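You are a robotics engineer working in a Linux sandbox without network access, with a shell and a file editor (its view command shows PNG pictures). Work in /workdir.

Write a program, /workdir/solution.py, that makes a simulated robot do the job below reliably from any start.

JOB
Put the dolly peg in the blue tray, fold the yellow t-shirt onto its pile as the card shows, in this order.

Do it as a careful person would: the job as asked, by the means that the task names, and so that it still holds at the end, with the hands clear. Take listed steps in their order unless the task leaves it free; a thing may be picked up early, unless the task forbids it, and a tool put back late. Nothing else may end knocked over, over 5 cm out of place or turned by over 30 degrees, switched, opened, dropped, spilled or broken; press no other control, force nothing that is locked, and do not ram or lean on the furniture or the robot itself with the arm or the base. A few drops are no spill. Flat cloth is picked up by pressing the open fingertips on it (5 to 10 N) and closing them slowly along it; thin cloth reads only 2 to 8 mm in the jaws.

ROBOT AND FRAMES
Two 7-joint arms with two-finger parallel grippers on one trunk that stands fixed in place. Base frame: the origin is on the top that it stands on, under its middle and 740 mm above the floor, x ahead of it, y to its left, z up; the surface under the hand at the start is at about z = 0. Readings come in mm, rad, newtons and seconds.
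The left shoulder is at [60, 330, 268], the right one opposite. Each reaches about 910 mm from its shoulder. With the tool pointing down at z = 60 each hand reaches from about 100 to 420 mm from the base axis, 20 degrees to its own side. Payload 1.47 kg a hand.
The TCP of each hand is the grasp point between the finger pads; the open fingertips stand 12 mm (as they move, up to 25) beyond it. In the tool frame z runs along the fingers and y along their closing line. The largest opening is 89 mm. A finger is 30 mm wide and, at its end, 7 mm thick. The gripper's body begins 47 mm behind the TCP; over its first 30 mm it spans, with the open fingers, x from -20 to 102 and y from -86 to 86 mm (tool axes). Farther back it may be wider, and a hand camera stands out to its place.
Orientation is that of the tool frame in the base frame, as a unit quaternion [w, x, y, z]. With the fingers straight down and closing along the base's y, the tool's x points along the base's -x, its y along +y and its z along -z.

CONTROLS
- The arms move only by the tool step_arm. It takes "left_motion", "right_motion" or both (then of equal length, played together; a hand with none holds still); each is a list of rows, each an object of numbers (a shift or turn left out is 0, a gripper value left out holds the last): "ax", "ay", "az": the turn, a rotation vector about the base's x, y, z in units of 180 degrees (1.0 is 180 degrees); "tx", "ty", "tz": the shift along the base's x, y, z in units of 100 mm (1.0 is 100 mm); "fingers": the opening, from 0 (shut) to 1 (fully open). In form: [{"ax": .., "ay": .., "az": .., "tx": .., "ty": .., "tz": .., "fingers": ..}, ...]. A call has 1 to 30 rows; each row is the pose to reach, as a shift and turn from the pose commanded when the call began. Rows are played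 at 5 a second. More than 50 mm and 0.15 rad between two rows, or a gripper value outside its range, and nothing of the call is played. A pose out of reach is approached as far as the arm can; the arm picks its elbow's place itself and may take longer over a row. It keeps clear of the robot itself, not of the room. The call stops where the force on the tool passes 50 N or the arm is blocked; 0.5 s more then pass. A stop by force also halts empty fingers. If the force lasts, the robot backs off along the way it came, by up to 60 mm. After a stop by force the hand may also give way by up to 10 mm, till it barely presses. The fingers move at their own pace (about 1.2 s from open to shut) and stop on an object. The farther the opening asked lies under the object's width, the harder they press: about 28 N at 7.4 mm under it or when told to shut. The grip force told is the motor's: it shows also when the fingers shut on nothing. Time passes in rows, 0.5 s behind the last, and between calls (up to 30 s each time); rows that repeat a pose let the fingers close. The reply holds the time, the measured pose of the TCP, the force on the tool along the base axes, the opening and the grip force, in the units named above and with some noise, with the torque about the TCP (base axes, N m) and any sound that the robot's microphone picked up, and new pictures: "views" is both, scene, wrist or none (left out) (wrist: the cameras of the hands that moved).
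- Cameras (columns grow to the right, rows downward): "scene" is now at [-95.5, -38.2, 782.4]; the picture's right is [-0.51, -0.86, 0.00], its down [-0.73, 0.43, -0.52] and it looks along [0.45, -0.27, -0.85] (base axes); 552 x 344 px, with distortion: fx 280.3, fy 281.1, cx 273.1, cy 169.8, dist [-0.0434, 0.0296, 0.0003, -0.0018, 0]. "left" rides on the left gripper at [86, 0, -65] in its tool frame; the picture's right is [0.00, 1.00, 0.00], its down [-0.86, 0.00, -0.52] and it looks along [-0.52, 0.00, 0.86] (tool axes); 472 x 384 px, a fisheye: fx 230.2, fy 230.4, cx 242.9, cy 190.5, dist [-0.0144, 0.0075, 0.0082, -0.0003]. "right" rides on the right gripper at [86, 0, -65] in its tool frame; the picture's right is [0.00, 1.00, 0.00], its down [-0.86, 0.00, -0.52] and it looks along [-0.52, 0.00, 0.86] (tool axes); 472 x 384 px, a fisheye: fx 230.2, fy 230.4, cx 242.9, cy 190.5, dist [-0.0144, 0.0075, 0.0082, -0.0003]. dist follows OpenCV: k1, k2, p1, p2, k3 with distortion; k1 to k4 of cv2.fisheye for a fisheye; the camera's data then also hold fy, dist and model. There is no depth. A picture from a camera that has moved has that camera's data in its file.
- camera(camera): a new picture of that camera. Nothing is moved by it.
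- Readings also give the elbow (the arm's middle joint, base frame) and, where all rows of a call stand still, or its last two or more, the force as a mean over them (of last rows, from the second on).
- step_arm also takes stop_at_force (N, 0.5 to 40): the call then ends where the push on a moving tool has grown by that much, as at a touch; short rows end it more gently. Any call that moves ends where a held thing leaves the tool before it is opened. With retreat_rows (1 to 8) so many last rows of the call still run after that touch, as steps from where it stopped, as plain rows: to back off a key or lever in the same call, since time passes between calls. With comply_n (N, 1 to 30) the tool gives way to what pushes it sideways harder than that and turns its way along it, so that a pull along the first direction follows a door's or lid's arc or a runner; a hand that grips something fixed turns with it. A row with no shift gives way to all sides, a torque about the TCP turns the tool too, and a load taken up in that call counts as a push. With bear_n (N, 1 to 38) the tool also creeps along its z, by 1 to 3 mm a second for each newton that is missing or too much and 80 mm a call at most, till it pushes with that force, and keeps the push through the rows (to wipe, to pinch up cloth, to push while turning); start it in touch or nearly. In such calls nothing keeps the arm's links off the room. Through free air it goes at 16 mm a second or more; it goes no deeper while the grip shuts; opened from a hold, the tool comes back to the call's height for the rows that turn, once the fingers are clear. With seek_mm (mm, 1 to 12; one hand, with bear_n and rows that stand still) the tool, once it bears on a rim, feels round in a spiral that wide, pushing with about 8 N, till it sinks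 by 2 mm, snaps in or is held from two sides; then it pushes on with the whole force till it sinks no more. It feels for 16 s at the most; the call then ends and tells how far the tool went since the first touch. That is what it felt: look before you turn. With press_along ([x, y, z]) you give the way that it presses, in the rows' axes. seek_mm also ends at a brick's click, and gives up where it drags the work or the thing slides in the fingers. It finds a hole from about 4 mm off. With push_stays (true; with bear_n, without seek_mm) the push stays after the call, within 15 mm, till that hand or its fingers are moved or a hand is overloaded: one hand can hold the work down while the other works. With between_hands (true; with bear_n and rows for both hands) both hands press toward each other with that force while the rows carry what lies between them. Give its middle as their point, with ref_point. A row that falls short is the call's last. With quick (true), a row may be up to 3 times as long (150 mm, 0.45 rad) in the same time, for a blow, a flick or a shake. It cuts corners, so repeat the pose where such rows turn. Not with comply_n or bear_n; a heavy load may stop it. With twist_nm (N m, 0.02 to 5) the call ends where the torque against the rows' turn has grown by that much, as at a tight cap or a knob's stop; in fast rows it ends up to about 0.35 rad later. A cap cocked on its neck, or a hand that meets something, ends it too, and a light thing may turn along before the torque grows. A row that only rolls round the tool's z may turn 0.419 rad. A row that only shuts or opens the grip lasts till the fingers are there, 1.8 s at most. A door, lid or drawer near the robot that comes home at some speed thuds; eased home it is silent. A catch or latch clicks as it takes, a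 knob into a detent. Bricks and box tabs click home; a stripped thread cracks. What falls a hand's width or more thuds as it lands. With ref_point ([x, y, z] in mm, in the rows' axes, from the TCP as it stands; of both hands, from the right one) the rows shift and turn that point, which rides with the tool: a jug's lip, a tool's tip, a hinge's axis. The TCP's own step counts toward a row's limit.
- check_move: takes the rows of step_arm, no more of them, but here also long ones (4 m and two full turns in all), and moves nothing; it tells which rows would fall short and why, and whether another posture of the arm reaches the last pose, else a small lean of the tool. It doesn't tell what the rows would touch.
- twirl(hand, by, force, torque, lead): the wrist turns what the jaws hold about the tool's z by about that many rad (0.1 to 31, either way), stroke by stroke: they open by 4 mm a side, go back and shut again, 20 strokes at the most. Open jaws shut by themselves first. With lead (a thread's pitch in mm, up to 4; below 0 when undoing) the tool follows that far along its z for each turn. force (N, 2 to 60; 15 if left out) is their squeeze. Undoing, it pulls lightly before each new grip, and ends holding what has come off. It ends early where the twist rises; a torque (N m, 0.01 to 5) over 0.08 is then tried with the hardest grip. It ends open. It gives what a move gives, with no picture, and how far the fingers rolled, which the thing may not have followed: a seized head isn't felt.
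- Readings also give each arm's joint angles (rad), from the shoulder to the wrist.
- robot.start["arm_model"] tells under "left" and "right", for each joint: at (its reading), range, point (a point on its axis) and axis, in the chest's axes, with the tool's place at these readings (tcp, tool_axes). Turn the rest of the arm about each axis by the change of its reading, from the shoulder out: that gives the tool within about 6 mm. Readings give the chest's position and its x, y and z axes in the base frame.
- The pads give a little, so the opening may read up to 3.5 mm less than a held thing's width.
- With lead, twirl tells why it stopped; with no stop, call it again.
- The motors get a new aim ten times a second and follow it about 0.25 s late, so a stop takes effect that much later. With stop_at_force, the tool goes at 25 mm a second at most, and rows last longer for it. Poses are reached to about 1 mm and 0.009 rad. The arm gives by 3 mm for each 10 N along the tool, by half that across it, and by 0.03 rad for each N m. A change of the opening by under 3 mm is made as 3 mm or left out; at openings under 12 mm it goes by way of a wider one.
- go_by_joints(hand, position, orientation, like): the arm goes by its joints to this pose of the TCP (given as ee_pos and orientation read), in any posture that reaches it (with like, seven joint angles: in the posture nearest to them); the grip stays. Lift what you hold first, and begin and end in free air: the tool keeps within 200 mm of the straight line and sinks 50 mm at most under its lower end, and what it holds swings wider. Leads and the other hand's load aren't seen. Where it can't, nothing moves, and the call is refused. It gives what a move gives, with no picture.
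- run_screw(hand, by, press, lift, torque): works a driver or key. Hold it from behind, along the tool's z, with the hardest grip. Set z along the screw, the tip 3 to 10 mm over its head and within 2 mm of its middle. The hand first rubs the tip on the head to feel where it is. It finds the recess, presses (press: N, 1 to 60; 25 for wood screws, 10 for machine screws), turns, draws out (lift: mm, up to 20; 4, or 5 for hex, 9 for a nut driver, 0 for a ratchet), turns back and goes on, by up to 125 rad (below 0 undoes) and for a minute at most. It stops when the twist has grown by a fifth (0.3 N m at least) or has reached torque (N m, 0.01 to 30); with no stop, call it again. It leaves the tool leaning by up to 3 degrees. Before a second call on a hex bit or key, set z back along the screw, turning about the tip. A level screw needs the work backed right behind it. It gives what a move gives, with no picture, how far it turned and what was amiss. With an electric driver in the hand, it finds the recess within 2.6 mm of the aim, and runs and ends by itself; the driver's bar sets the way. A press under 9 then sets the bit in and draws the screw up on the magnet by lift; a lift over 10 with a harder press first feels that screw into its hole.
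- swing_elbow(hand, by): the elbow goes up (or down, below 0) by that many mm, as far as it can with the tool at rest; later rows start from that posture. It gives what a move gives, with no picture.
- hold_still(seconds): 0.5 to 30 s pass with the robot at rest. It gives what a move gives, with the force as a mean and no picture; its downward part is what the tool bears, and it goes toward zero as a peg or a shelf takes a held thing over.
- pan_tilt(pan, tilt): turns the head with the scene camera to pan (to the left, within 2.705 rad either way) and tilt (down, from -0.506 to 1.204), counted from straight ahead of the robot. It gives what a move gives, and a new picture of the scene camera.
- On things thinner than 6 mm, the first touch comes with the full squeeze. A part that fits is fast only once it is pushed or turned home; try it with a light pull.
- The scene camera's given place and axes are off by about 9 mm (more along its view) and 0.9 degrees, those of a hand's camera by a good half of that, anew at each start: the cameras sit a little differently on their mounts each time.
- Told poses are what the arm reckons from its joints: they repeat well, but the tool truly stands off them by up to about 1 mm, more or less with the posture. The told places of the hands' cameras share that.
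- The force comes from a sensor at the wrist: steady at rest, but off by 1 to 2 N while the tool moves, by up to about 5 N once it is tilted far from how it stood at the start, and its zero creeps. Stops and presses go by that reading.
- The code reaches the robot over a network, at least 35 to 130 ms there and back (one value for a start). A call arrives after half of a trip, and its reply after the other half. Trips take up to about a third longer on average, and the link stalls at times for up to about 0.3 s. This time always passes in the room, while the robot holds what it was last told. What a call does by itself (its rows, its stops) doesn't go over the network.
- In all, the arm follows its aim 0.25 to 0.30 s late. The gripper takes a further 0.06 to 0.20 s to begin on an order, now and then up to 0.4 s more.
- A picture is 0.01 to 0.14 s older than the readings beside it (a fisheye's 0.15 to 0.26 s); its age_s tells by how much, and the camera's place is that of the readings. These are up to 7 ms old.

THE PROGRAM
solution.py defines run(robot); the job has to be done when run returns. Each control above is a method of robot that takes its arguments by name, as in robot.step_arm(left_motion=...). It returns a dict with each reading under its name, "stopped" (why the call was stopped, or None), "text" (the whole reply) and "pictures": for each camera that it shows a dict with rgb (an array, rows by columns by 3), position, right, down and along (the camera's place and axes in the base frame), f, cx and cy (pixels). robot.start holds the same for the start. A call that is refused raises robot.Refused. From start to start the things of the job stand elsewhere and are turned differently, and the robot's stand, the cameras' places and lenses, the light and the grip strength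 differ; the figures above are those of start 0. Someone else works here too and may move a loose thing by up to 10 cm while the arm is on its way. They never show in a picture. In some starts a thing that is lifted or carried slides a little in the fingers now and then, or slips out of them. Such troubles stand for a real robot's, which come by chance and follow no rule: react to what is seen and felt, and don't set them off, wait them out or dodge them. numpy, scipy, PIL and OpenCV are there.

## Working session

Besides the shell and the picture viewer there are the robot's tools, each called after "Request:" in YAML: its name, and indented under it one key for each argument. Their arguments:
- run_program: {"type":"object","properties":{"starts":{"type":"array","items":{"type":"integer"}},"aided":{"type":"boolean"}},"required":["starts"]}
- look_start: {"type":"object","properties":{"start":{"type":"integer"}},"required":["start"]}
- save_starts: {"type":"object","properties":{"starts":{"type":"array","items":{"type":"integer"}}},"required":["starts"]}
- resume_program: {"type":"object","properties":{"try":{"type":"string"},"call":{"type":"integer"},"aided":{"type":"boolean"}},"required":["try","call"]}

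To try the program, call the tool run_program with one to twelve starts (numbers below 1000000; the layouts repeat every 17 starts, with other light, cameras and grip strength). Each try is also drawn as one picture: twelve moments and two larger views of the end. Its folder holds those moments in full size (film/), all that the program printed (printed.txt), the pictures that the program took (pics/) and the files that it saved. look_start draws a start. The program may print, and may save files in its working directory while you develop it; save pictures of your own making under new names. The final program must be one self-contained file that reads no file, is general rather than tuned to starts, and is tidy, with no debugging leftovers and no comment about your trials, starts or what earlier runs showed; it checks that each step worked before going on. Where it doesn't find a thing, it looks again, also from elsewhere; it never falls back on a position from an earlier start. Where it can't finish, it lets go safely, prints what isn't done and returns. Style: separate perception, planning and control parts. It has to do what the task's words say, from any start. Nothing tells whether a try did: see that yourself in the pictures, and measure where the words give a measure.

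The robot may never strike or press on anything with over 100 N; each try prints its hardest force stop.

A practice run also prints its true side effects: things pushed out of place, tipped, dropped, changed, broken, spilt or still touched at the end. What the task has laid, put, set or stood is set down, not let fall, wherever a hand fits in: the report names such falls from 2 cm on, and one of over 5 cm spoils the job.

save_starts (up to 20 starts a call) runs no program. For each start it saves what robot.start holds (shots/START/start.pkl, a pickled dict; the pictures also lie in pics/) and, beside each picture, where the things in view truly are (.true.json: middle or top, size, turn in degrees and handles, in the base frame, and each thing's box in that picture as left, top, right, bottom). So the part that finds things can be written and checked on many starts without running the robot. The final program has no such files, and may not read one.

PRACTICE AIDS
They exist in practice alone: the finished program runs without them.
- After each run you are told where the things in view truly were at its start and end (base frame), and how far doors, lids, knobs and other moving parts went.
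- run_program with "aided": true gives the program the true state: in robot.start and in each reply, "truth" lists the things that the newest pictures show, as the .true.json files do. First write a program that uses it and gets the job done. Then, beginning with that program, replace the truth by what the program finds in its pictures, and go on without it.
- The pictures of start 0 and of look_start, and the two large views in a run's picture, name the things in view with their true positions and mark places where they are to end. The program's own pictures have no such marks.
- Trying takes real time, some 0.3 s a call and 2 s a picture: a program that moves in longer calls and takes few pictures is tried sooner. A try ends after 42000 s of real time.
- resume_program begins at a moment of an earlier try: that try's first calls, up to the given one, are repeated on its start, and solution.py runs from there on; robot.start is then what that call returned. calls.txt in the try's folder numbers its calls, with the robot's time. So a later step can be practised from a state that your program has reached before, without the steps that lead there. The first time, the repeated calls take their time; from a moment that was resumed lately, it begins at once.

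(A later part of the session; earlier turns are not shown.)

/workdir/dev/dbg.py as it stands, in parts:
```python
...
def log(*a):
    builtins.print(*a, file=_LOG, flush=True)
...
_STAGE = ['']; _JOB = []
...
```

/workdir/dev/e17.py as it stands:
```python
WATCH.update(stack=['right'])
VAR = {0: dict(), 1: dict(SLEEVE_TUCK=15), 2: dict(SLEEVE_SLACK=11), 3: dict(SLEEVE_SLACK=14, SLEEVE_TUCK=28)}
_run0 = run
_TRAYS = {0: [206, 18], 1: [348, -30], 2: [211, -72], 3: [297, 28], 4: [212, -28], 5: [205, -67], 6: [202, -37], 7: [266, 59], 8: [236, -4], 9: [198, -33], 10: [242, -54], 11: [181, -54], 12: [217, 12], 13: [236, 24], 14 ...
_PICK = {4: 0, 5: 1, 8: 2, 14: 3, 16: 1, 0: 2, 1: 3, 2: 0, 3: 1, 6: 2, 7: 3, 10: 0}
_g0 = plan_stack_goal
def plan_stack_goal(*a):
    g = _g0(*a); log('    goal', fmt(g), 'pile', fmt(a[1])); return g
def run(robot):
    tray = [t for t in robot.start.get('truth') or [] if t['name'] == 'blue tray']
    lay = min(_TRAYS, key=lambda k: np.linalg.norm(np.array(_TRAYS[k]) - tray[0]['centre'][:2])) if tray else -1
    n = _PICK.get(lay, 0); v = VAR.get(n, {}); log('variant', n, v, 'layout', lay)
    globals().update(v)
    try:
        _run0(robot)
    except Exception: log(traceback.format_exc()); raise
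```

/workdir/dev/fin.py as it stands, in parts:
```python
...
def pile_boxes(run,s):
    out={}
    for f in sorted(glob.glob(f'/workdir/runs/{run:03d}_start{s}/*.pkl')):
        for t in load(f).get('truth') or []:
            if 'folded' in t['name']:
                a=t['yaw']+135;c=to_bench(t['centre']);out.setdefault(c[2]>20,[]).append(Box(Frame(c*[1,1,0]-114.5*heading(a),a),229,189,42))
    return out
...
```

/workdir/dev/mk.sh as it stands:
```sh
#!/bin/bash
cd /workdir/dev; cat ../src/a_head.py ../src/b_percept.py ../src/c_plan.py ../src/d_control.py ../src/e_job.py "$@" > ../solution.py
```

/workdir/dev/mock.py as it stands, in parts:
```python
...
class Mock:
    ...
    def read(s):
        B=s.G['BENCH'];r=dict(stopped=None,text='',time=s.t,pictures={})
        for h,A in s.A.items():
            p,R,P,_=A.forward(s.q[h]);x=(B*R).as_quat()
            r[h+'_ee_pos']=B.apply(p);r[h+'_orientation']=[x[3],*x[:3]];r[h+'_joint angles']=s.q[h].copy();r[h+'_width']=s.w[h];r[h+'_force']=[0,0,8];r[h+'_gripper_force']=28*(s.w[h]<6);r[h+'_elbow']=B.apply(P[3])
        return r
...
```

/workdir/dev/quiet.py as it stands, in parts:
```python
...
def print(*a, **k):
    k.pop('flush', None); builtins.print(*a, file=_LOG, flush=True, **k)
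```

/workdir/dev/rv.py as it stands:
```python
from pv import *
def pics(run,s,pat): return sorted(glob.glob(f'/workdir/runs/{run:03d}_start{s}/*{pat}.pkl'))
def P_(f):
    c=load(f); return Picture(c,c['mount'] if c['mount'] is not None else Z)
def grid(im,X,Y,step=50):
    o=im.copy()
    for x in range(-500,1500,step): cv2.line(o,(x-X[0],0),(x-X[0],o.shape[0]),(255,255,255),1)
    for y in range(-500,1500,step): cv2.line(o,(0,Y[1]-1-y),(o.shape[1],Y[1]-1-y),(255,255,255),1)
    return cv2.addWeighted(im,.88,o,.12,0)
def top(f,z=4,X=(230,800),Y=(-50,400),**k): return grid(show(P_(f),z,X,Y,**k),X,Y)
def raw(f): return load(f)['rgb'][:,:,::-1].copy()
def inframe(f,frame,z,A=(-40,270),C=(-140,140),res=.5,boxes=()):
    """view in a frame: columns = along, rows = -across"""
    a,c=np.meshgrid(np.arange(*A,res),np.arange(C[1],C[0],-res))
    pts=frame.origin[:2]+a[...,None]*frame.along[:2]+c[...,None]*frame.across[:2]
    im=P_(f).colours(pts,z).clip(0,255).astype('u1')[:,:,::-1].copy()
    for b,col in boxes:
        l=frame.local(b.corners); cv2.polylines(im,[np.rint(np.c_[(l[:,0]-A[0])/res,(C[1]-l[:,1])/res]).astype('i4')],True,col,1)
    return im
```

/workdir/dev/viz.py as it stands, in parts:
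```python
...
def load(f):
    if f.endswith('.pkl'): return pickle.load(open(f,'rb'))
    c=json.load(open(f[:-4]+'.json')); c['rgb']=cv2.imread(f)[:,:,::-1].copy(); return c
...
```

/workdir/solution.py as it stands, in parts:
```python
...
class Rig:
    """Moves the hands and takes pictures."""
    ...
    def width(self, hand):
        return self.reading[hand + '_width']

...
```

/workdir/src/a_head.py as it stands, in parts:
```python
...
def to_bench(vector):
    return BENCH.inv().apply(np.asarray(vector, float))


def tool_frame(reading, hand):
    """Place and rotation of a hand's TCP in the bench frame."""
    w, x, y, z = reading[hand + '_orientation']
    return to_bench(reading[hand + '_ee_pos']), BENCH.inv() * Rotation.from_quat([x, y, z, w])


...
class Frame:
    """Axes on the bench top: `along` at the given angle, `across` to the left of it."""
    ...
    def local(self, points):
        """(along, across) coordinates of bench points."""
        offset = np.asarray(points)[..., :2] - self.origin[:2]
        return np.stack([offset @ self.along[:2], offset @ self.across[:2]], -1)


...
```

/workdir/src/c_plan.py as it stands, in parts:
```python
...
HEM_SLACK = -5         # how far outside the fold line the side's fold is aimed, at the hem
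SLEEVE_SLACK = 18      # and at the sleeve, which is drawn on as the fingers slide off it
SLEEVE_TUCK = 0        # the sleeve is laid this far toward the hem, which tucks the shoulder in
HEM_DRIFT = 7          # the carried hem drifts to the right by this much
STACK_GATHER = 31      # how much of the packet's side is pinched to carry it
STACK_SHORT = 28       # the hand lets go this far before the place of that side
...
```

View /workdir/dev/m1.png

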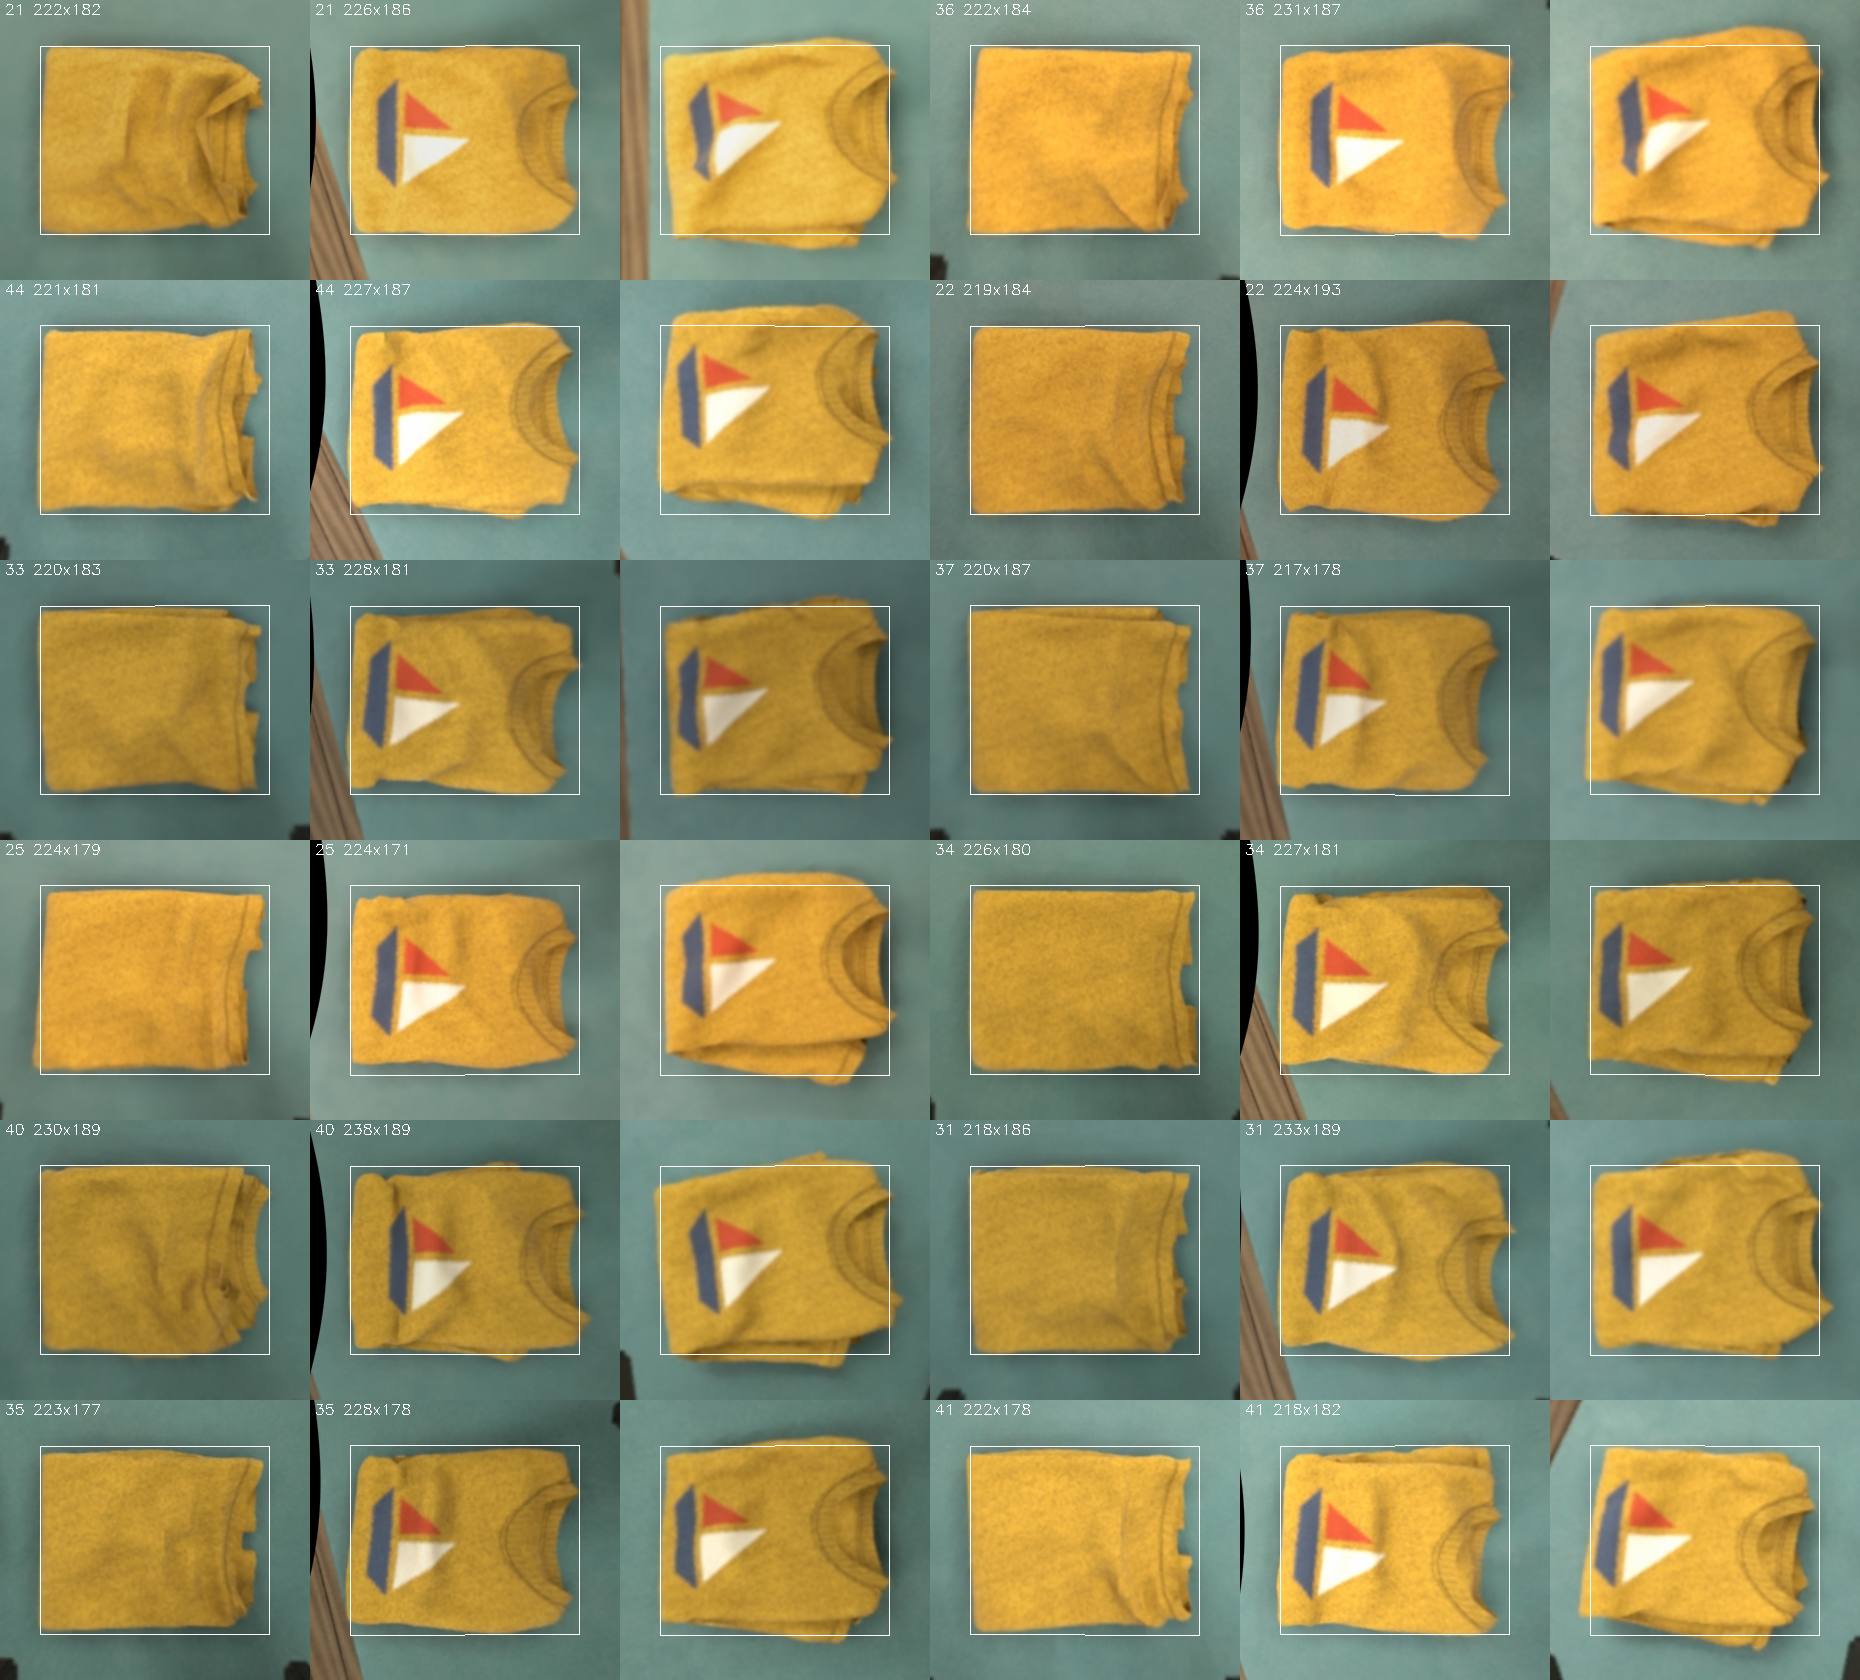

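```bash
cd /workdir/dev; export PYTHONPATH=.:$PYTHONPATH; cat t26.py; echo; cat t27.py; grep -n "anchor\|still\|drag\|slide" old0*/d_control.py old0*/c_plan.py | cut -c1-170 | head -20; sed -n '/== stack/,$p' ../runs/028_start25/log.txt | cut -c1-190 | head -90
```

```text
"""stack stage, right camera"""
from rv import *
run=int(sys.argv[1]);ims=[];lab=[]
for s in map(int,sys.argv[2:]):
    fs=pics(run,s,'_stack_right')[-5:]+pics(run,s,'_see_stacked')[-2:-1]
    for f in fs:
        t=[t for t in load(f)['truth'] or [] if t['name']=='yellow t-shirt']
        ims.append(cv2.resize(raw(f)[20:350,50:440],(320,270)));lab.append('%d top %s'%(s,t[0]['top_z'] if t else ''))
mont(ims,'m2.png',6,1,lab)

"""just before the stack pinch and just after it"""
from rv import *
run=int(sys.argv[1]);ims=[];lab=[]
for s in map(int,sys.argv[2:]):
    for f in pics(run,s,'_stack')[-1:]+pics(run,s,'_stack_right')[-5:-4]:
        ims.append(cv2.resize(raw(f)[40:330,110:380],(300,322)));lab.append('%d'%s)
mont(ims,'m2.png',6,1,lab)
old017/d_control.py:170:        self._call(self.robot.hold_still, seconds=0.5)
old019/d_control.py:170:        self._call(self.robot.hold_still, seconds=0.5)
old020/d_control.py:170:        self._call(self.robot.hold_still, seconds=0.5)
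old021/d_control.py:95:            self.reading = self.robot.hold_still(seconds=0.5)
old021/d_control.py:182:        self._call(self.robot.hold_still, seconds=0.5)
old025/d_control.py:98:            self.reading = self.robot.hold_still(seconds=0.5)
old025/d_control.py:185:        self._call(self.robot.hold_still, seconds=0.5)
old026/d_control.py:98:            self.reading = self.robot.hold_still(seconds=0.5)
old026/d_control.py:185:        self._call(self.robot.hold_still, seconds=0.5)
old027/d_control.py:102:            self.reading = self.robot.hold_still(seconds=0.5)
old027/d_control.py:189:        self._call(self.robot.hold_still, seconds=0.5)
old017/c_plan.py:70:    """An edge grip that takes all layers: the outer finger slides on the bench."""
old017/c_plan.py:75:    """Opens a little and slides on, so that the pinched edge drops flat behind the fingers."""
old017/c_plan.py:199:def plan_drag(packet, pile):
old019/c_plan.py:70:    """An edge grip that takes all layers: the outer finger slides on the bench."""
old019/c_plan.py:75:    """Opens a little and slides on, so that the pinched edge drops flat behind the fingers."""
old020/c_plan.py:72:    """An edge grip that takes all layers: the outer finger slides on the bench."""
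old020/c_plan.py:77:    """Opens a little and slides on, so that the pinched edge drops flat behind the fingers."""
old021/c_plan.py:73:    """An edge grip that takes all layers: the outer finger slides on the bench."""
old021/c_plan.py:78:    """Opens a little and slides on, so that the pinched edge drops flat behind the fingers."""
== stack Box(F(607,273 a256.9) mid [581. 164.] L224 W171 top14) flank 86
    goal Box(F(888,192 a-89.6) mid [888.  80.] L224 W171 top40) pile Box(F(885,188 a-87.8) mid [889.  78.] L220 W181 top40)
  jump #166 t=236.7 real=7022 l [200 480 250] F[ 0  0 -1] w33.6 q7=-0.48 eY284 | r [651 142 115] F[0 0 0] w88.7 q7=-0.62 eY-117
    pic 25_stack #168
      truth [[585, 72, 2], [520, 102, 1], [648, 151, 14], [508, 158, 29], [545, 63, 2]] top 40.0
    cloth_shift -> 7.639999866485596
  step #169 t=239.8 real=7067 l [200 480 250] F[ 0  0 -1] w33.6 q7=-0.48 eY284 | r [651 144  11] F[-1  2  5] w36.8 q7=-0.61 eY-81
    pic 26_stack_right #170
      truth [[599, 71, 2], [531, 101, 1], [663, 149, 11], [525, 155, 31], [561, 61, 2]] top 39.0
  bear #171 t=241.2 real=7130 l [200 480 250] F[0 0 0] w33.6 q7=-0.48 eY284 | r [651 144  10] F[-1  2  7] w36.8 q7=-0.62 eY-81
       torque l [ 4.  1. -1.] tilt 0.1 z 249.9 r [18. -2. -1.] tilt 0.1 z 10.3
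  bear #172 t=242.2 real=7172 l [200 480 250] F[0 0 0] w33.6 q7=-0.48 eY284 | r [653 144   7] F[-1  0  8] w36.8 q7=-0.81 eY-84
       torque l [ 2.  1. -1.] tilt 0.1 z 249.9 r [-1. -9. -0.] tilt -12.9 z 6.6
  step #173 t=243.6 real=7228 l [200 480 250] F[0 0 0] w33.6 q7=-0.48 eY284 | r [652 144   8] F[1 1 6] w26.1 q7=-0.85 eY-86
  step #174 t=245.0 real=7280 l [200 480 250] F[0 0 0] w33.6 q7=-0.48 eY284 | r [652 144   8] F[-1  1  8] w20.3 q7=-0.89 eY-86
  step #175 t=246.6 real=7359 l [200 480 250] F[ 0  0 -1] w33.6 q7=-0.48 eY284 | r [651 144   7] F[-3  1  9] w15.7 q7=-0.89 eY-86
  step #176 t=248.3 real=7453 l [200 480 250] F[0 0 0] w33.6 q7=-0.48 eY284 | r [651 145   8] F[-2  2 11] w9.9 q7=-0.89 eY-86
  step #177 t=249.6 real=7514 l [200 480 250] F[0 0 0] w33.6 q7=-0.48 eY284 | r [651 138  23] F[0 0 0] w8.7 q7=-0.60 eY-89
    pic 27_stack_right #178
      truth [[610, 64, 3], [540, 99, 1], [653, 146, 32], [542, 151, 31], [574, 57, 2]] top 59.0
    HELD stack {'right': 8.7}
  step #179 t=251.0 real=7586 l [200 480 250] F[0 0 0] w33.6 q7=-0.48 eY284 | r [685  96  87] F[0 0 0] w8.7 q7=-0.52 eY-120
  step #180 t=252.4 real=7649 l [200 480 250] F[0 0 0] w33.6 q7=-0.48 eY284 | r [764  59 108] F[0 0 0] w8.7 q7=-0.85 eY-115
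  step #181 t=253.7 real=7707 l [200 480 250] F[0 0 0] w33.6 q7=-0.48 eY284 | r [798  74 121] F[0 0 0] w8.7 q7=-1.16 eY-102
    pic 28_stack_right #182
      truth [[785, -11, 101], [756, -1, 5], [800, 82, 130], [738, 50, 30], [774, -28, 72]] top 155.0
  step #183 t=255.1 real=7778 l [200 480 250] F[0 0 0] w33.6 q7=-0.48 eY284 | r [903  75 105] F[0 0 0] w8.7 q7=-1.22 eY-91
    pic 29_stack_right #184
      truth [[889, -9, 81], [786, -14, 46], [905, 82, 114], [803, 53, 56], [868, -23, 53]] top 140.0
  step #185 t=256.3 real=7835 l [200 480 250] F[0 0 0] w33.6 q7=-0.48 eY284 | r [946  75  62] F[0 0 1] w8.4 q7=-1.28 eY-98
    pic 30_stack_right #186
      truth [[925, -8, 43], [816, -14, 52], [947, 81, 72], [833, 54, 56], [895, -27, 43]] top 99.0
  step #187 t=257.6 real=7887 l [200 480 250] F[0 0 0] w33.6 q7=-0.48 eY284 | r [958  75  63] F[0 0 0] w35.7 q7=-1.28 eY-98
  step #188 t=259.0 real=7920 l [200 480 250] F[0 0 0] w33.6 q7=-0.48 eY284 | r [983  75  70] F[0 0 0] w35.7 q7=-1.31 eY-102
  step #189 t=260.3 real=7944 l [200 480 250] F[0 0 0] w33.6 q7=-0.48 eY284 | r [965  75 145] F[0 0 0] w35.7 q7=-1.28 eY-105
    pic 31_stack_right #190
      truth [[937, -11, 45], [815, -15, 52], [967, 83, 58], [835, 52, 56], [903, -28, 43]] top 82.0
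== see_stacked Box(F(885,188 a-87.8) mid [889.  78.] L220 W181 top40)
  jump #191 t=263.0 real=7951 l [200 480 250] F[0 0 0] w33.6 q7=-0.48 eY284 | r [796 179 277] F[0 0 0] w35.7 q7=0.34 eY-129
  step #192 t=264.6 real=7955 l [200 480 250] F[0 0 0] w33.6 q7=-0.48 eY284 | r [795 179 277] F[0 0 0] w88.7 q7=0.34 eY-129
    pic 32_see_stacked #194
      truth [[937, -11, 45], [815, -15, 52], [967, 83, 58], [835, 52, 56], [903, -28, 43]] top 82.0
  jump #195 t=267.8 real=7963 l [200 480 250] F[0 0 0] w33.6 q7=-0.48 eY284 | r [847  61 277] F[0 0 0] w88.7 q7=-0.01 eY-154
    pic 33_see_stacked #197
      truth [[937, -11, 45], [815, -15, 52], [967, 83, 58], [835, 52, 56], [903, -28, 43]] top 82.0
    find_printed -> Box(F(897,194 a-91.3) mid [894.  73.] L242 W210 top45) [898.1 135.4   0. ]
    find_printed -> Box(F(897,191 a-92.0) mid [893.  72.] L238 W205 top45) [892.4 143.    0. ]
    height_of -> 68.80385779063963
    find_printed -> Box(F(896,184 a-92.0) mid [892.  72.] L224 W193 top66) [891.9 139.1   0. ]
```

```bash
cd /workdir/dev; export PYTHONPATH=.:$PYTHONPATH; cat > t30.py <<'E'
"""shear between collar half and hem half through the stacking"""
from fin import *
def tr(f):
    t=[t for t in load(f).get('truth') or [] if t['name']=='yellow t-shirt']
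    return (to_bench(t[0]['own_corners']+[t[0]['neck']]),t[0]['top_z']) if t else (np.full((5,3),np.nan),0)
for run in map(int,sys.argv[1:]):
  for d in sorted(glob.glob(f'/workdir/runs/{run:03d}_start*'),key=lambda d:int(d.split('start')[-1])):
    s=int(d.split('start')[-1]); L=open(d+'/log.txt').read()
    m=re.findall(r'== stack Box\(F\((-?\d+),(-?\d+) a(-?[\d.]+)\)',L)
    if not m: continue
    x,y,a=map(float,m[-1]); fr=Frame(np.array([x,y,0]),a); pl=pile_boxes(run,s)[True][-1].frame
    sr=pics(run,s,'_stack_right'); f0=pics(run,s,'_see_flipped')[-1]; f1=pics(run,s,'_stack')[-1]
    def sh(f,F):
        l=F.local(tr(f)[0])[:,1]; return '%3.0f/%3.0f'%(l[4]-l[0],l[4]-l[1])
    mv=lambda a,b: np.round(np.median(fr.local(tr(b)[0])-fr.local(tr(a)[0]),0))
    print(run,'%2d'%s,'moved',mv(f0,f1),mv(f1,sr[0]),'n',len(sr),'| neck-hem: bench',sh(f0,fr),'pinch',sh(sr[-5],fr),'laid',sh(sr[-2],pl),'end',sh(sr[-1],pl),'tops',tr(f0)[1],tr(sr[-1])[1], 'far hem/neck move at release',(pl.local(tr(sr[-1])[0])-pl.local(tr(sr[-2])[0]))[:,1].round())
E
python t30.py 27 28
```

```text
27 17 moved [0. 0.] [0. 4.] n 6 | neck-hem: bench -62/ 32 pinch -59/ 38 laid -57/ 55 end -58/ 57 tops 35.0 80.0 far hem/neck move at release [ 3.  0. -1. -1.  2.]
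27 18 moved [0. 0.] [-0.  1.] n 6 | neck-hem: bench -71/ 41 pinch -71/ 45 laid -66/ 58 end -65/ 61 tops 36.0 78.0 far hem/neck move at release [3. 1. 0. 0. 4.]
27 19 moved [0. 0.] [-1.  5.] n 9 | neck-hem: bench -79/ 28 pinch -74/ 47 laid -84/ 52 end -78/ 59 tops 44.0 81.0 far hem/neck move at release [2. 1. 2. 2. 8.]
27 20 moved [0. 0.] [-1.  2.] n 6 | neck-hem: bench -71/ 38 pinch -72/ 46 laid -65/ 58 end -65/ 59 tops 37.0 79.0 far hem/neck move at release [2. 0. 0. 0. 1.]
27 23 moved [0. 0.] [-0.  6.] n 6 | neck-hem: bench -54/ 51 pinch -58/ 57 laid -63/ 62 end -55/ 67 tops 41.0 82.0 far hem/neck move at release [-2.  1.  0.  0.  6.]
27 24 moved [0. 0.] [-1.  3.] n 6 | neck-hem: bench -56/ 33 pinch -57/ 38 laid -56/ 44 end -49/ 51 tops 39.0 79.0 far hem/neck move at release [1. 1. 0. 0. 8.]
27 26 moved [0. 0.] [ 0. 10.] n 6 | neck-hem: bench -91/ 15 pinch -81/ 23 laid -85/ 31 end -88/ 33 tops 36.0 78.0 far hem/neck move at release [4. 0. 0. 0. 1.]
27 27 moved [0. 0.] [-0.  2.] n 9 | neck-hem: bench -21/ 67 pinch -25/ 71 laid -20/ 86 end -22/ 87 tops 40.0 87.0 far hem/neck move at release [3. 0. 0. 0. 1.]
27 28 moved [0. 0.] [-2.  4.] n 9 | neck-hem: bench -106/ 30 pinch -105/ 40 laid -102/ 48 end -102/ 51 tops 44.0 77.0 far hem/neck move at release [3. 0. 0. 0. 3.]
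27 29 moved [0. 0.] [-0.  4.] n 6 | neck-hem: bench -77/ 21 pinch -74/ 30 laid -80/ 56 end -75/ 64 tops 37.0 83.0 far hem/neck move at release [ 3.  0. -1. -1.  8.]
27 30 moved [0. 0.] [-1.  1.] n 6 | neck-hem: bench -43/ 46 pinch -45/ 51 laid -45/ 69 end -41/ 73 tops 38.0 75.0 far hem/neck move at release [0. 1. 0. 0. 4.]
27 32 moved [0. 0.] [-1.  4.] n 6 | neck-hem: bench -73/ 24 pinch -75/ 29 laid -82/ 42 end -78/ 44 tops 35.0 76.0 far hem/neck move at release [-1.  0. -1.  0.  3.]
28 21 moved [0. 0.] [-0.  4.] n 6 | neck-hem: bench -49/ 55 pinch -45/ 71 laid -46/ 95 end -40/106 tops 37.0 85.0 far hem/neck move at release [ 6.  1.  1.  1. 11.]
28 22 moved [0. 0.] [-0.  4.] n 6 | neck-hem: bench -63/ 41 pinch -66/ 49 laid -68/ 57 end -59/ 65 tops 37.0 77.0 far hem/neck move at release [-1.  0.  0.  0.  8.]
28 25 moved [0. 0.] [-2. 14.] n 6 | neck-hem: bench -37/ 33 pinch -33/ 43 laid -30/ 79 end -35/ 87 tops 40.0 82.0 far hem/neck move at release [12. -1. 21.  2.  8.]
28 31 moved [0. 0.] [-2.  6.] n 6 | neck-hem: bench -91/ 34 pinch -94/ 43 laid -90/ 46 end -87/ 51 tops 38.0 76.0 far hem/neck move at release [ 2.  0. -1.  0.  5.]
28 33 moved [0. 0.] [0. 5.] n 6 | neck-hem: bench -65/ 29 pinch -66/ 38 laid -63/ 45 end -57/ 54 tops 37.0 76.0 far hem/neck move at release [3. 0. 1. 1. 8.]
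28 34 moved [0. 0.] [-1.  6.] n 6 | neck-hem: bench -83/ 29 pinch -86/ 36 laid -79/ 53 end -73/ 57 tops 40.0 78.0 far hem/neck move at release [-2.  0.  9.  0.  4.]
28 35 moved [0. 0.] [-2.  4.] n 6 | neck-hem: bench -58/ 40 pinch -59/ 45 laid -51/ 50 end -51/ 56 tops 37.0 80.0 far hem/neck move at release [7. 0. 1. 2. 6.]
28 36 moved [0. 0.] [1. 7.] n 6 | neck-hem: bench -33/ 46 pinch -31/ 57 laid -39/ 98 end -33/104 tops 40.0 79.0 far hem/neck move at release [ 1.  1. -1. -1.  7.]
28 37 moved [0. 0.] [-1.  6.] n 6 | neck-hem: bench -43/ 33 pinch -41/ 41 laid -36/ 53 end -31/ 65 tops 40.0 78.0 far hem/neck move at release [ 7.  1. -1.  2. 12.]
28 40 moved [0. 0.] [0. 8.] n 6 | neck-hem: bench -68/ 54 pinch -61/ 65 laid -58/ 70 end -65/ 75 tops 35.0 79.0 far hem/neck move at release [13.  0.  0. -1.  5.]
28 41 moved [0. 0.] [-1.  6.] n 6 | neck-hem: bench -91/  2 pinch -94/ 10 laid -74/ 32 end -69/ 37 tops 33.0 78.0 far hem/neck move at release [1. 1. 5. 1. 6.]
28 44 moved [0. 0.] [-1.  4.] n 9 | neck-hem: bench -45/ 67 pinch -40/ 79 laid -45/ 77 end -45/ 78 tops 34.0 89.0 far hem/neck move at release [ 1.  0.  1. -1.  1.]
```

```bash
cd /workdir/dev; export PYTHONPATH=.:$PYTHONPATH; cat > t31.py <<'E'
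"""distance of cloth marks from the pinch line through the stacking"""
from fin import *
def tr(f):
    c=load(f); t=[t for t in c.get('truth') or [] if t['name']=='yellow t-shirt']
    p=to_bench(t[0]['own_corners']+[t[0]['neck']]) if t else np.full((5,3),np.nan)
    tcp,R=tool_frame(c['reading'],'right'); tip=tcp+R.apply([0,0,24]); x=R.apply([1,0,0]); x[2]=0; x/=np.linalg.norm(x)
    d=p-tip; d=d-np.outer(d@x,x); return np.linalg.norm(d,axis=1)
for run in map(int,sys.argv[1:]):
  for d in sorted(glob.glob(f'/workdir/runs/{run:03d}_start*'),key=lambda d:int(d.split('start')[-1])):
    s=int(d.split('start')[-1]); sr=pics(run,s,'_stack_right')[-5:-1]
    D=np.array([tr(f) for f in sr])
    print(run,'%2d'%s,*['%s %s'%(n,' '.join('%3.0f'%v for v in D[:,i])) +' |' for i,n in ((0,'hemA'),(1,'hemB'),(3,'slv'),(4,'neck'))])
E
python t31.py 27 28; python t26.py 28 21 25 36 33 35
```

```text
Traceback (most recent call last):
  File "/workdir/dev/t31.py", line 11, in <module>
    D=np.array([tr(f) for f in sr])
                ~~^^^
  File "/workdir/dev/t31.py", line 6, in tr
    tcp,R=tool_frame(c['reading'],'right'); tip=tcp+R.apply([0,0,24]); x=R.apply([1,0,0]); x[2]=0; x/=np.linalg.norm(x)
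          ~~~~~~~~~~^^^^^^^^^^^^^^^^^^^^^^
  File "a_head.py", line 62, in tool_frame
KeyError: 'right_orientation'
```

```bash
cd /workdir/dev; export PYTHONPATH=.:$PYTHONPATH; python - <<'E'
s=open('t31.py').read()
s=s.replace("tcp,R=tool_frame(c['reading'],'right'); tip=tcp+R.apply([0,0,24]); x=R.apply([1,0,0]);","al,dn=to_bench(c['along']),to_bench(c['down']); z=0.856*al-0.517*dn; x=-0.517*al-0.856*dn; tip=to_bench(c['position'])-86*x+89*z;")
open('t31.py','w').write(s)
E
python t31.py 27 28
```

```text
27 17 hemA  22  43  45  33 | hemB 118 131 137 139 | slv 134 133 141 138 | neck  81  84  90  87 |
27 18 hemA  12  42  37  22 | hemB 119 127 130 133 | slv 132 133 139 133 | neck  75  75  81  77 |
27 19 hemA   9  16  15  16 | hemB 115 125 126 126 | slv 127 129 134 131 | neck  69  71  77  76 |
27 20 hemA  13  35  32  22 | hemB 122 138 135 133 | slv 136 133 143 136 | neck  77  75  82  77 |
27 23 hemA  22  38  35  21 | hemB 125 133 127 120 | slv 115 115 117 109 | neck  69  72  70  58 |
27 24 hemA  12  51  48  20 | hemB  99 111 109 103 | slv 126 130 132 126 | neck  62  66  71  60 |
27 26 hemA   9   9   5  15 | hemB 104 104 117 114 | slv 141 131 147 139 | neck  81  67  85  86 |
27 27 hemA  14  31  41  33 | hemB 102 119 133 129 | slv 100 109 108 103 | neck  35  41  58  50 |
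27 28 hemA  20  29  22  18 | hemB 127 143 142 134 | slv 123 129 133 124 | neck  88  83  93  87 |
27 29 hemA  25  40  34  21 | hemB 120 141 148 147 | slv 133 130 139 132 | neck  92 100 100  92 |
27 30 hemA  21  32  32  26 | hemB 113 127 132 132 | slv 129 129 138 133 | neck  64  55  64  64 |
27 32 hemA  11  35  31  22 | hemB 110 124 130 125 | slv 136 133 142 136 | neck  81  75  86  85 |
28 21 hemA  31  46  51  35 | hemB 140 150 167 167 | slv 128 122 137 129 | neck  71  74  88  78 |
28 22 hemA  17  56  51  20 | hemB 124 140 136 129 | slv 106 114 111 103 | neck  75  76  84  74 |
28 25 hemA  30  25  28  30 | hemB 101 124 132 133 | slv 109 110 112 114 | neck  59  55  63  57 |
28 31 hemA  16  43  30  21 | hemB 123 136 133 129 | slv 111 116 117 110 | neck  81  78  91  88 |
28 33 hemA  13  48  34  25 | hemB 111 126 123 120 | slv 133 127 134 129 | neck  74  73  82  77 |
28 34 hemA  21  57  53  19 | hemB 103 120 119 122 | slv 127 126 125 128 | neck  68  64  72  71 |
28 35 hemA  14  56  53  26 | hemB 111 122 116 117 | slv 121 114 120 121 | neck  68  65  74  69 |
28 36 hemA  34  35  38  29 | hemB 117 144 150 159 | slv 106 111 111 106 | neck  61  66  73  65 |
28 37 hemA  28  58  60  42 | hemB 107 120 125 127 | slv 130 128 135 134 | neck  67  70  77  75 |
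28 40 hemA   6  14   6   5 | hemB 129 141 135 123 | slv 123 129 125 115 | neck  66  67  69  54 |
28 41 hemA  23  59  58  23 | hemB  95 118 115 116 | slv 135 130 136 137 | neck  85  89  89  85 |
28 44 hemA  15  48  42  24 | hemB 113 125 124 126 | slv 110 114 108 110 | neck  39  52  64  57 |
```

View /workdir/dev/m2.png

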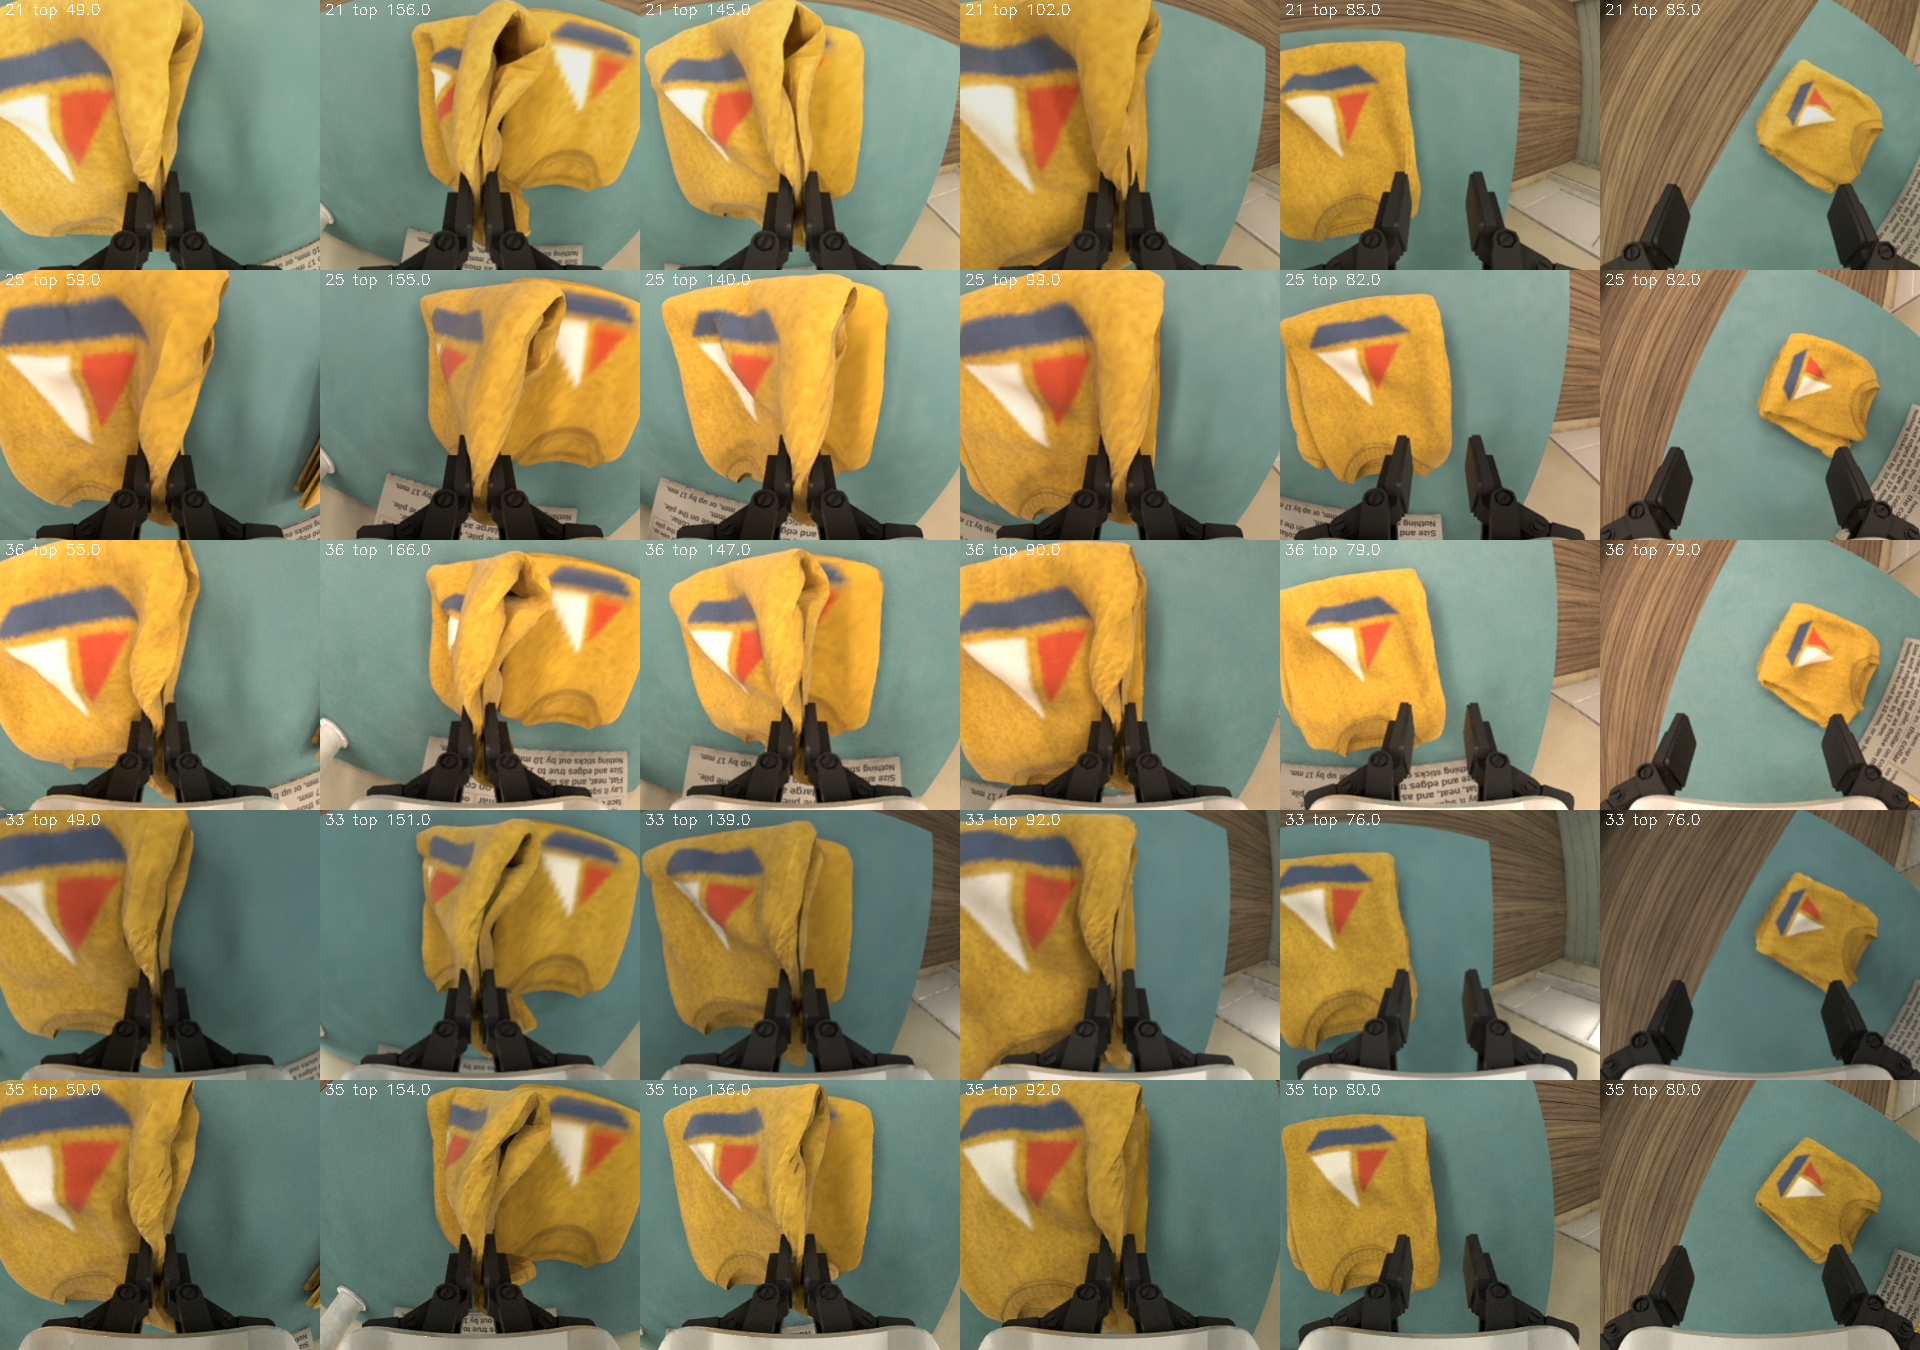

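```bash
cd /workdir/dev; export PYTHONPATH=.:$PYTHONPATH; python - <<'E'
import re
s=open('../src/c_plan.py').read()
s=s.replace("SLEEVE_SLACK = 18 ","SLEEVE_SLACK = 15 ").replace("SLEEVE_TUCK = 0  ","SLEEVE_TUCK = 22 ")
open('../src/c_plan.py','w').write(s)
s=open('e17.py').read()
s=re.sub(r"VAR = .*\n","VAR = {0: dict(HEM_DRIFT=1), 1: dict(STILL=1, STACK_GATHER=25, STACK_SHORT=23, HEM_DRIFT=6), 2: dict(STILL=1, HEM_DRIFT=6), 3: dict(STILL=0.7, STACK_GATHER=27, STACK_SHORT=25, HEM_DRIFT=3)}\n",s,1)
s=re.sub(r"_PICK = .*\n","_PICK = {4: 1, 5: 2, 8: 3, 9: 0, 10: 1, 11: 2, 12: 3, 13: 0, 15: 1, 2: 2, 6: 3, 14: 0}\nSTILL = 0\n_cr0 = Rig._closing_row\ndef _cr1(self, hand, brink, step, gap):\n    tcp, rotation, gap = _cr0(self, hand, brink, step, gap)\n    if _STAGE[0] == 'stack': tcp = tcp - STILL * brink * (self.width(hand) - gap) / 2\n    return tcp, rotation, gap\nRig._closing_row = _cr1\n",s,1)
open('e17.py','w').write(s)
E
cat e17.py; grep -n "^SLEEVE" ../src/c_plan.py; ./mk.sh dbg.py e17.py; python -c "import ast;ast.parse(open('../solution.py').read())"; python -c "print([(s,s%17) for s in (38,39,42,43,61,45,46,47,49,53,57,48)])"; grep -h "step #\|bear #" <(sed -n '/== stack/,/HELD/p' ../runs/028_start33/log.txt) | cut -d'|' -f2
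```

```text
WATCH.update(stack=['right'])
VAR = {0: dict(HEM_DRIFT=1), 1: dict(STILL=1, STACK_GATHER=25, STACK_SHORT=23, HEM_DRIFT=6), 2: dict(STILL=1, HEM_DRIFT=6), 3: dict(STILL=0.7, STACK_GATHER=27, STACK_SHORT=25, HEM_DRIFT=3)}
_run0 = run
_TRAYS = {0: [206, 18], 1: [348, -30], 2: [211, -72], 3: [297, 28], 4: [212, -28], 5: [205, -67], 6: [202, -37], 7: [266, 59], 8: [236, -4], 9: [198, -33], 10: [242, -54], 11: [181, -54], 12: [217, 12], 13: [236, 24], 14: [222, -54], 15: [212, -24], 16: [200, -55]}
_PICK = {4: 1, 5: 2, 8: 3, 9: 0, 10: 1, 11: 2, 12: 3, 13: 0, 15: 1, 2: 2, 6: 3, 14: 0}
STILL = 0
_cr0 = Rig._closing_row
def _cr1(self, hand, brink, step, gap):
    tcp, rotation, gap = _cr0(self, hand, brink, step, gap)
    if _STAGE[0] == 'stack': tcp = tcp - STILL * brink * (self.width(hand) - gap) / 2
    return tcp, rotation, gap
Rig._closing_row = _cr1
_g0 = plan_stack_goal
def plan_stack_goal(*a):
    g = _g0(*a); log('    goal', fmt(g), 'pile', fmt(a[1])); return g
def run(robot):
    tray = [t for t in robot.start.get('truth') or [] if t['name'] == 'blue tray']
    lay = min(_TRAYS, key=lambda k: np.linalg.norm(np.array(_TRAYS[k]) - tray[0]['centre'][:2])) if tray else -1
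    n = _PICK.get(lay, 0); v = VAR.get(n, {}); log('variant', n, v, 'layout', lay)
    globals().update(v)
    try:
        _run0(robot)
    except Exception: log(traceback.format_exc()); raise
11:SLEEVE_SLACK = 15      # and at the sleeve, which is drawn on as the fingers slide off it
12:SLEEVE_TUCK = 22       # the sleeve is laid this far toward the hem, which tucks the shoulder in
[(38, 4), (39, 5), (42, 8), (43, 9), (61, 10), (45, 11), (46, 12), (47, 13), (49, 15), (53, 2), (57, 6), (48, 14)]
 r [647 187  10] F[-1  1  4] w37.1 q7=-0.52 eY-59
 r [648 187   9] F[-3  1  7] w37.7 q7=-0.53 eY-59
 r [648 187   5] F[-1  0  6] w37.7 q7=-0.70 eY-64
 r [647 187   6] F[-1  1  6] w29.9 q7=-0.74 eY-66
 r [647 187   6] F[-1  2  8] w22.0 q7=-0.77 eY-67
 r [648 187   6] F[-1  1  6] w15.7 q7=-0.81 eY-69
 r [647 188   7] F[-2  2 10] w7.5 q7=-0.81 eY-69
 r [647 183  23] F[0 0 0] w6.7 q7=-0.50 eY-64<stdin>:6: DeprecationWarning: 'count' is passed as positional argument
<stdin>:7: DeprecationWarning: 'count' is passed as positional argument
```

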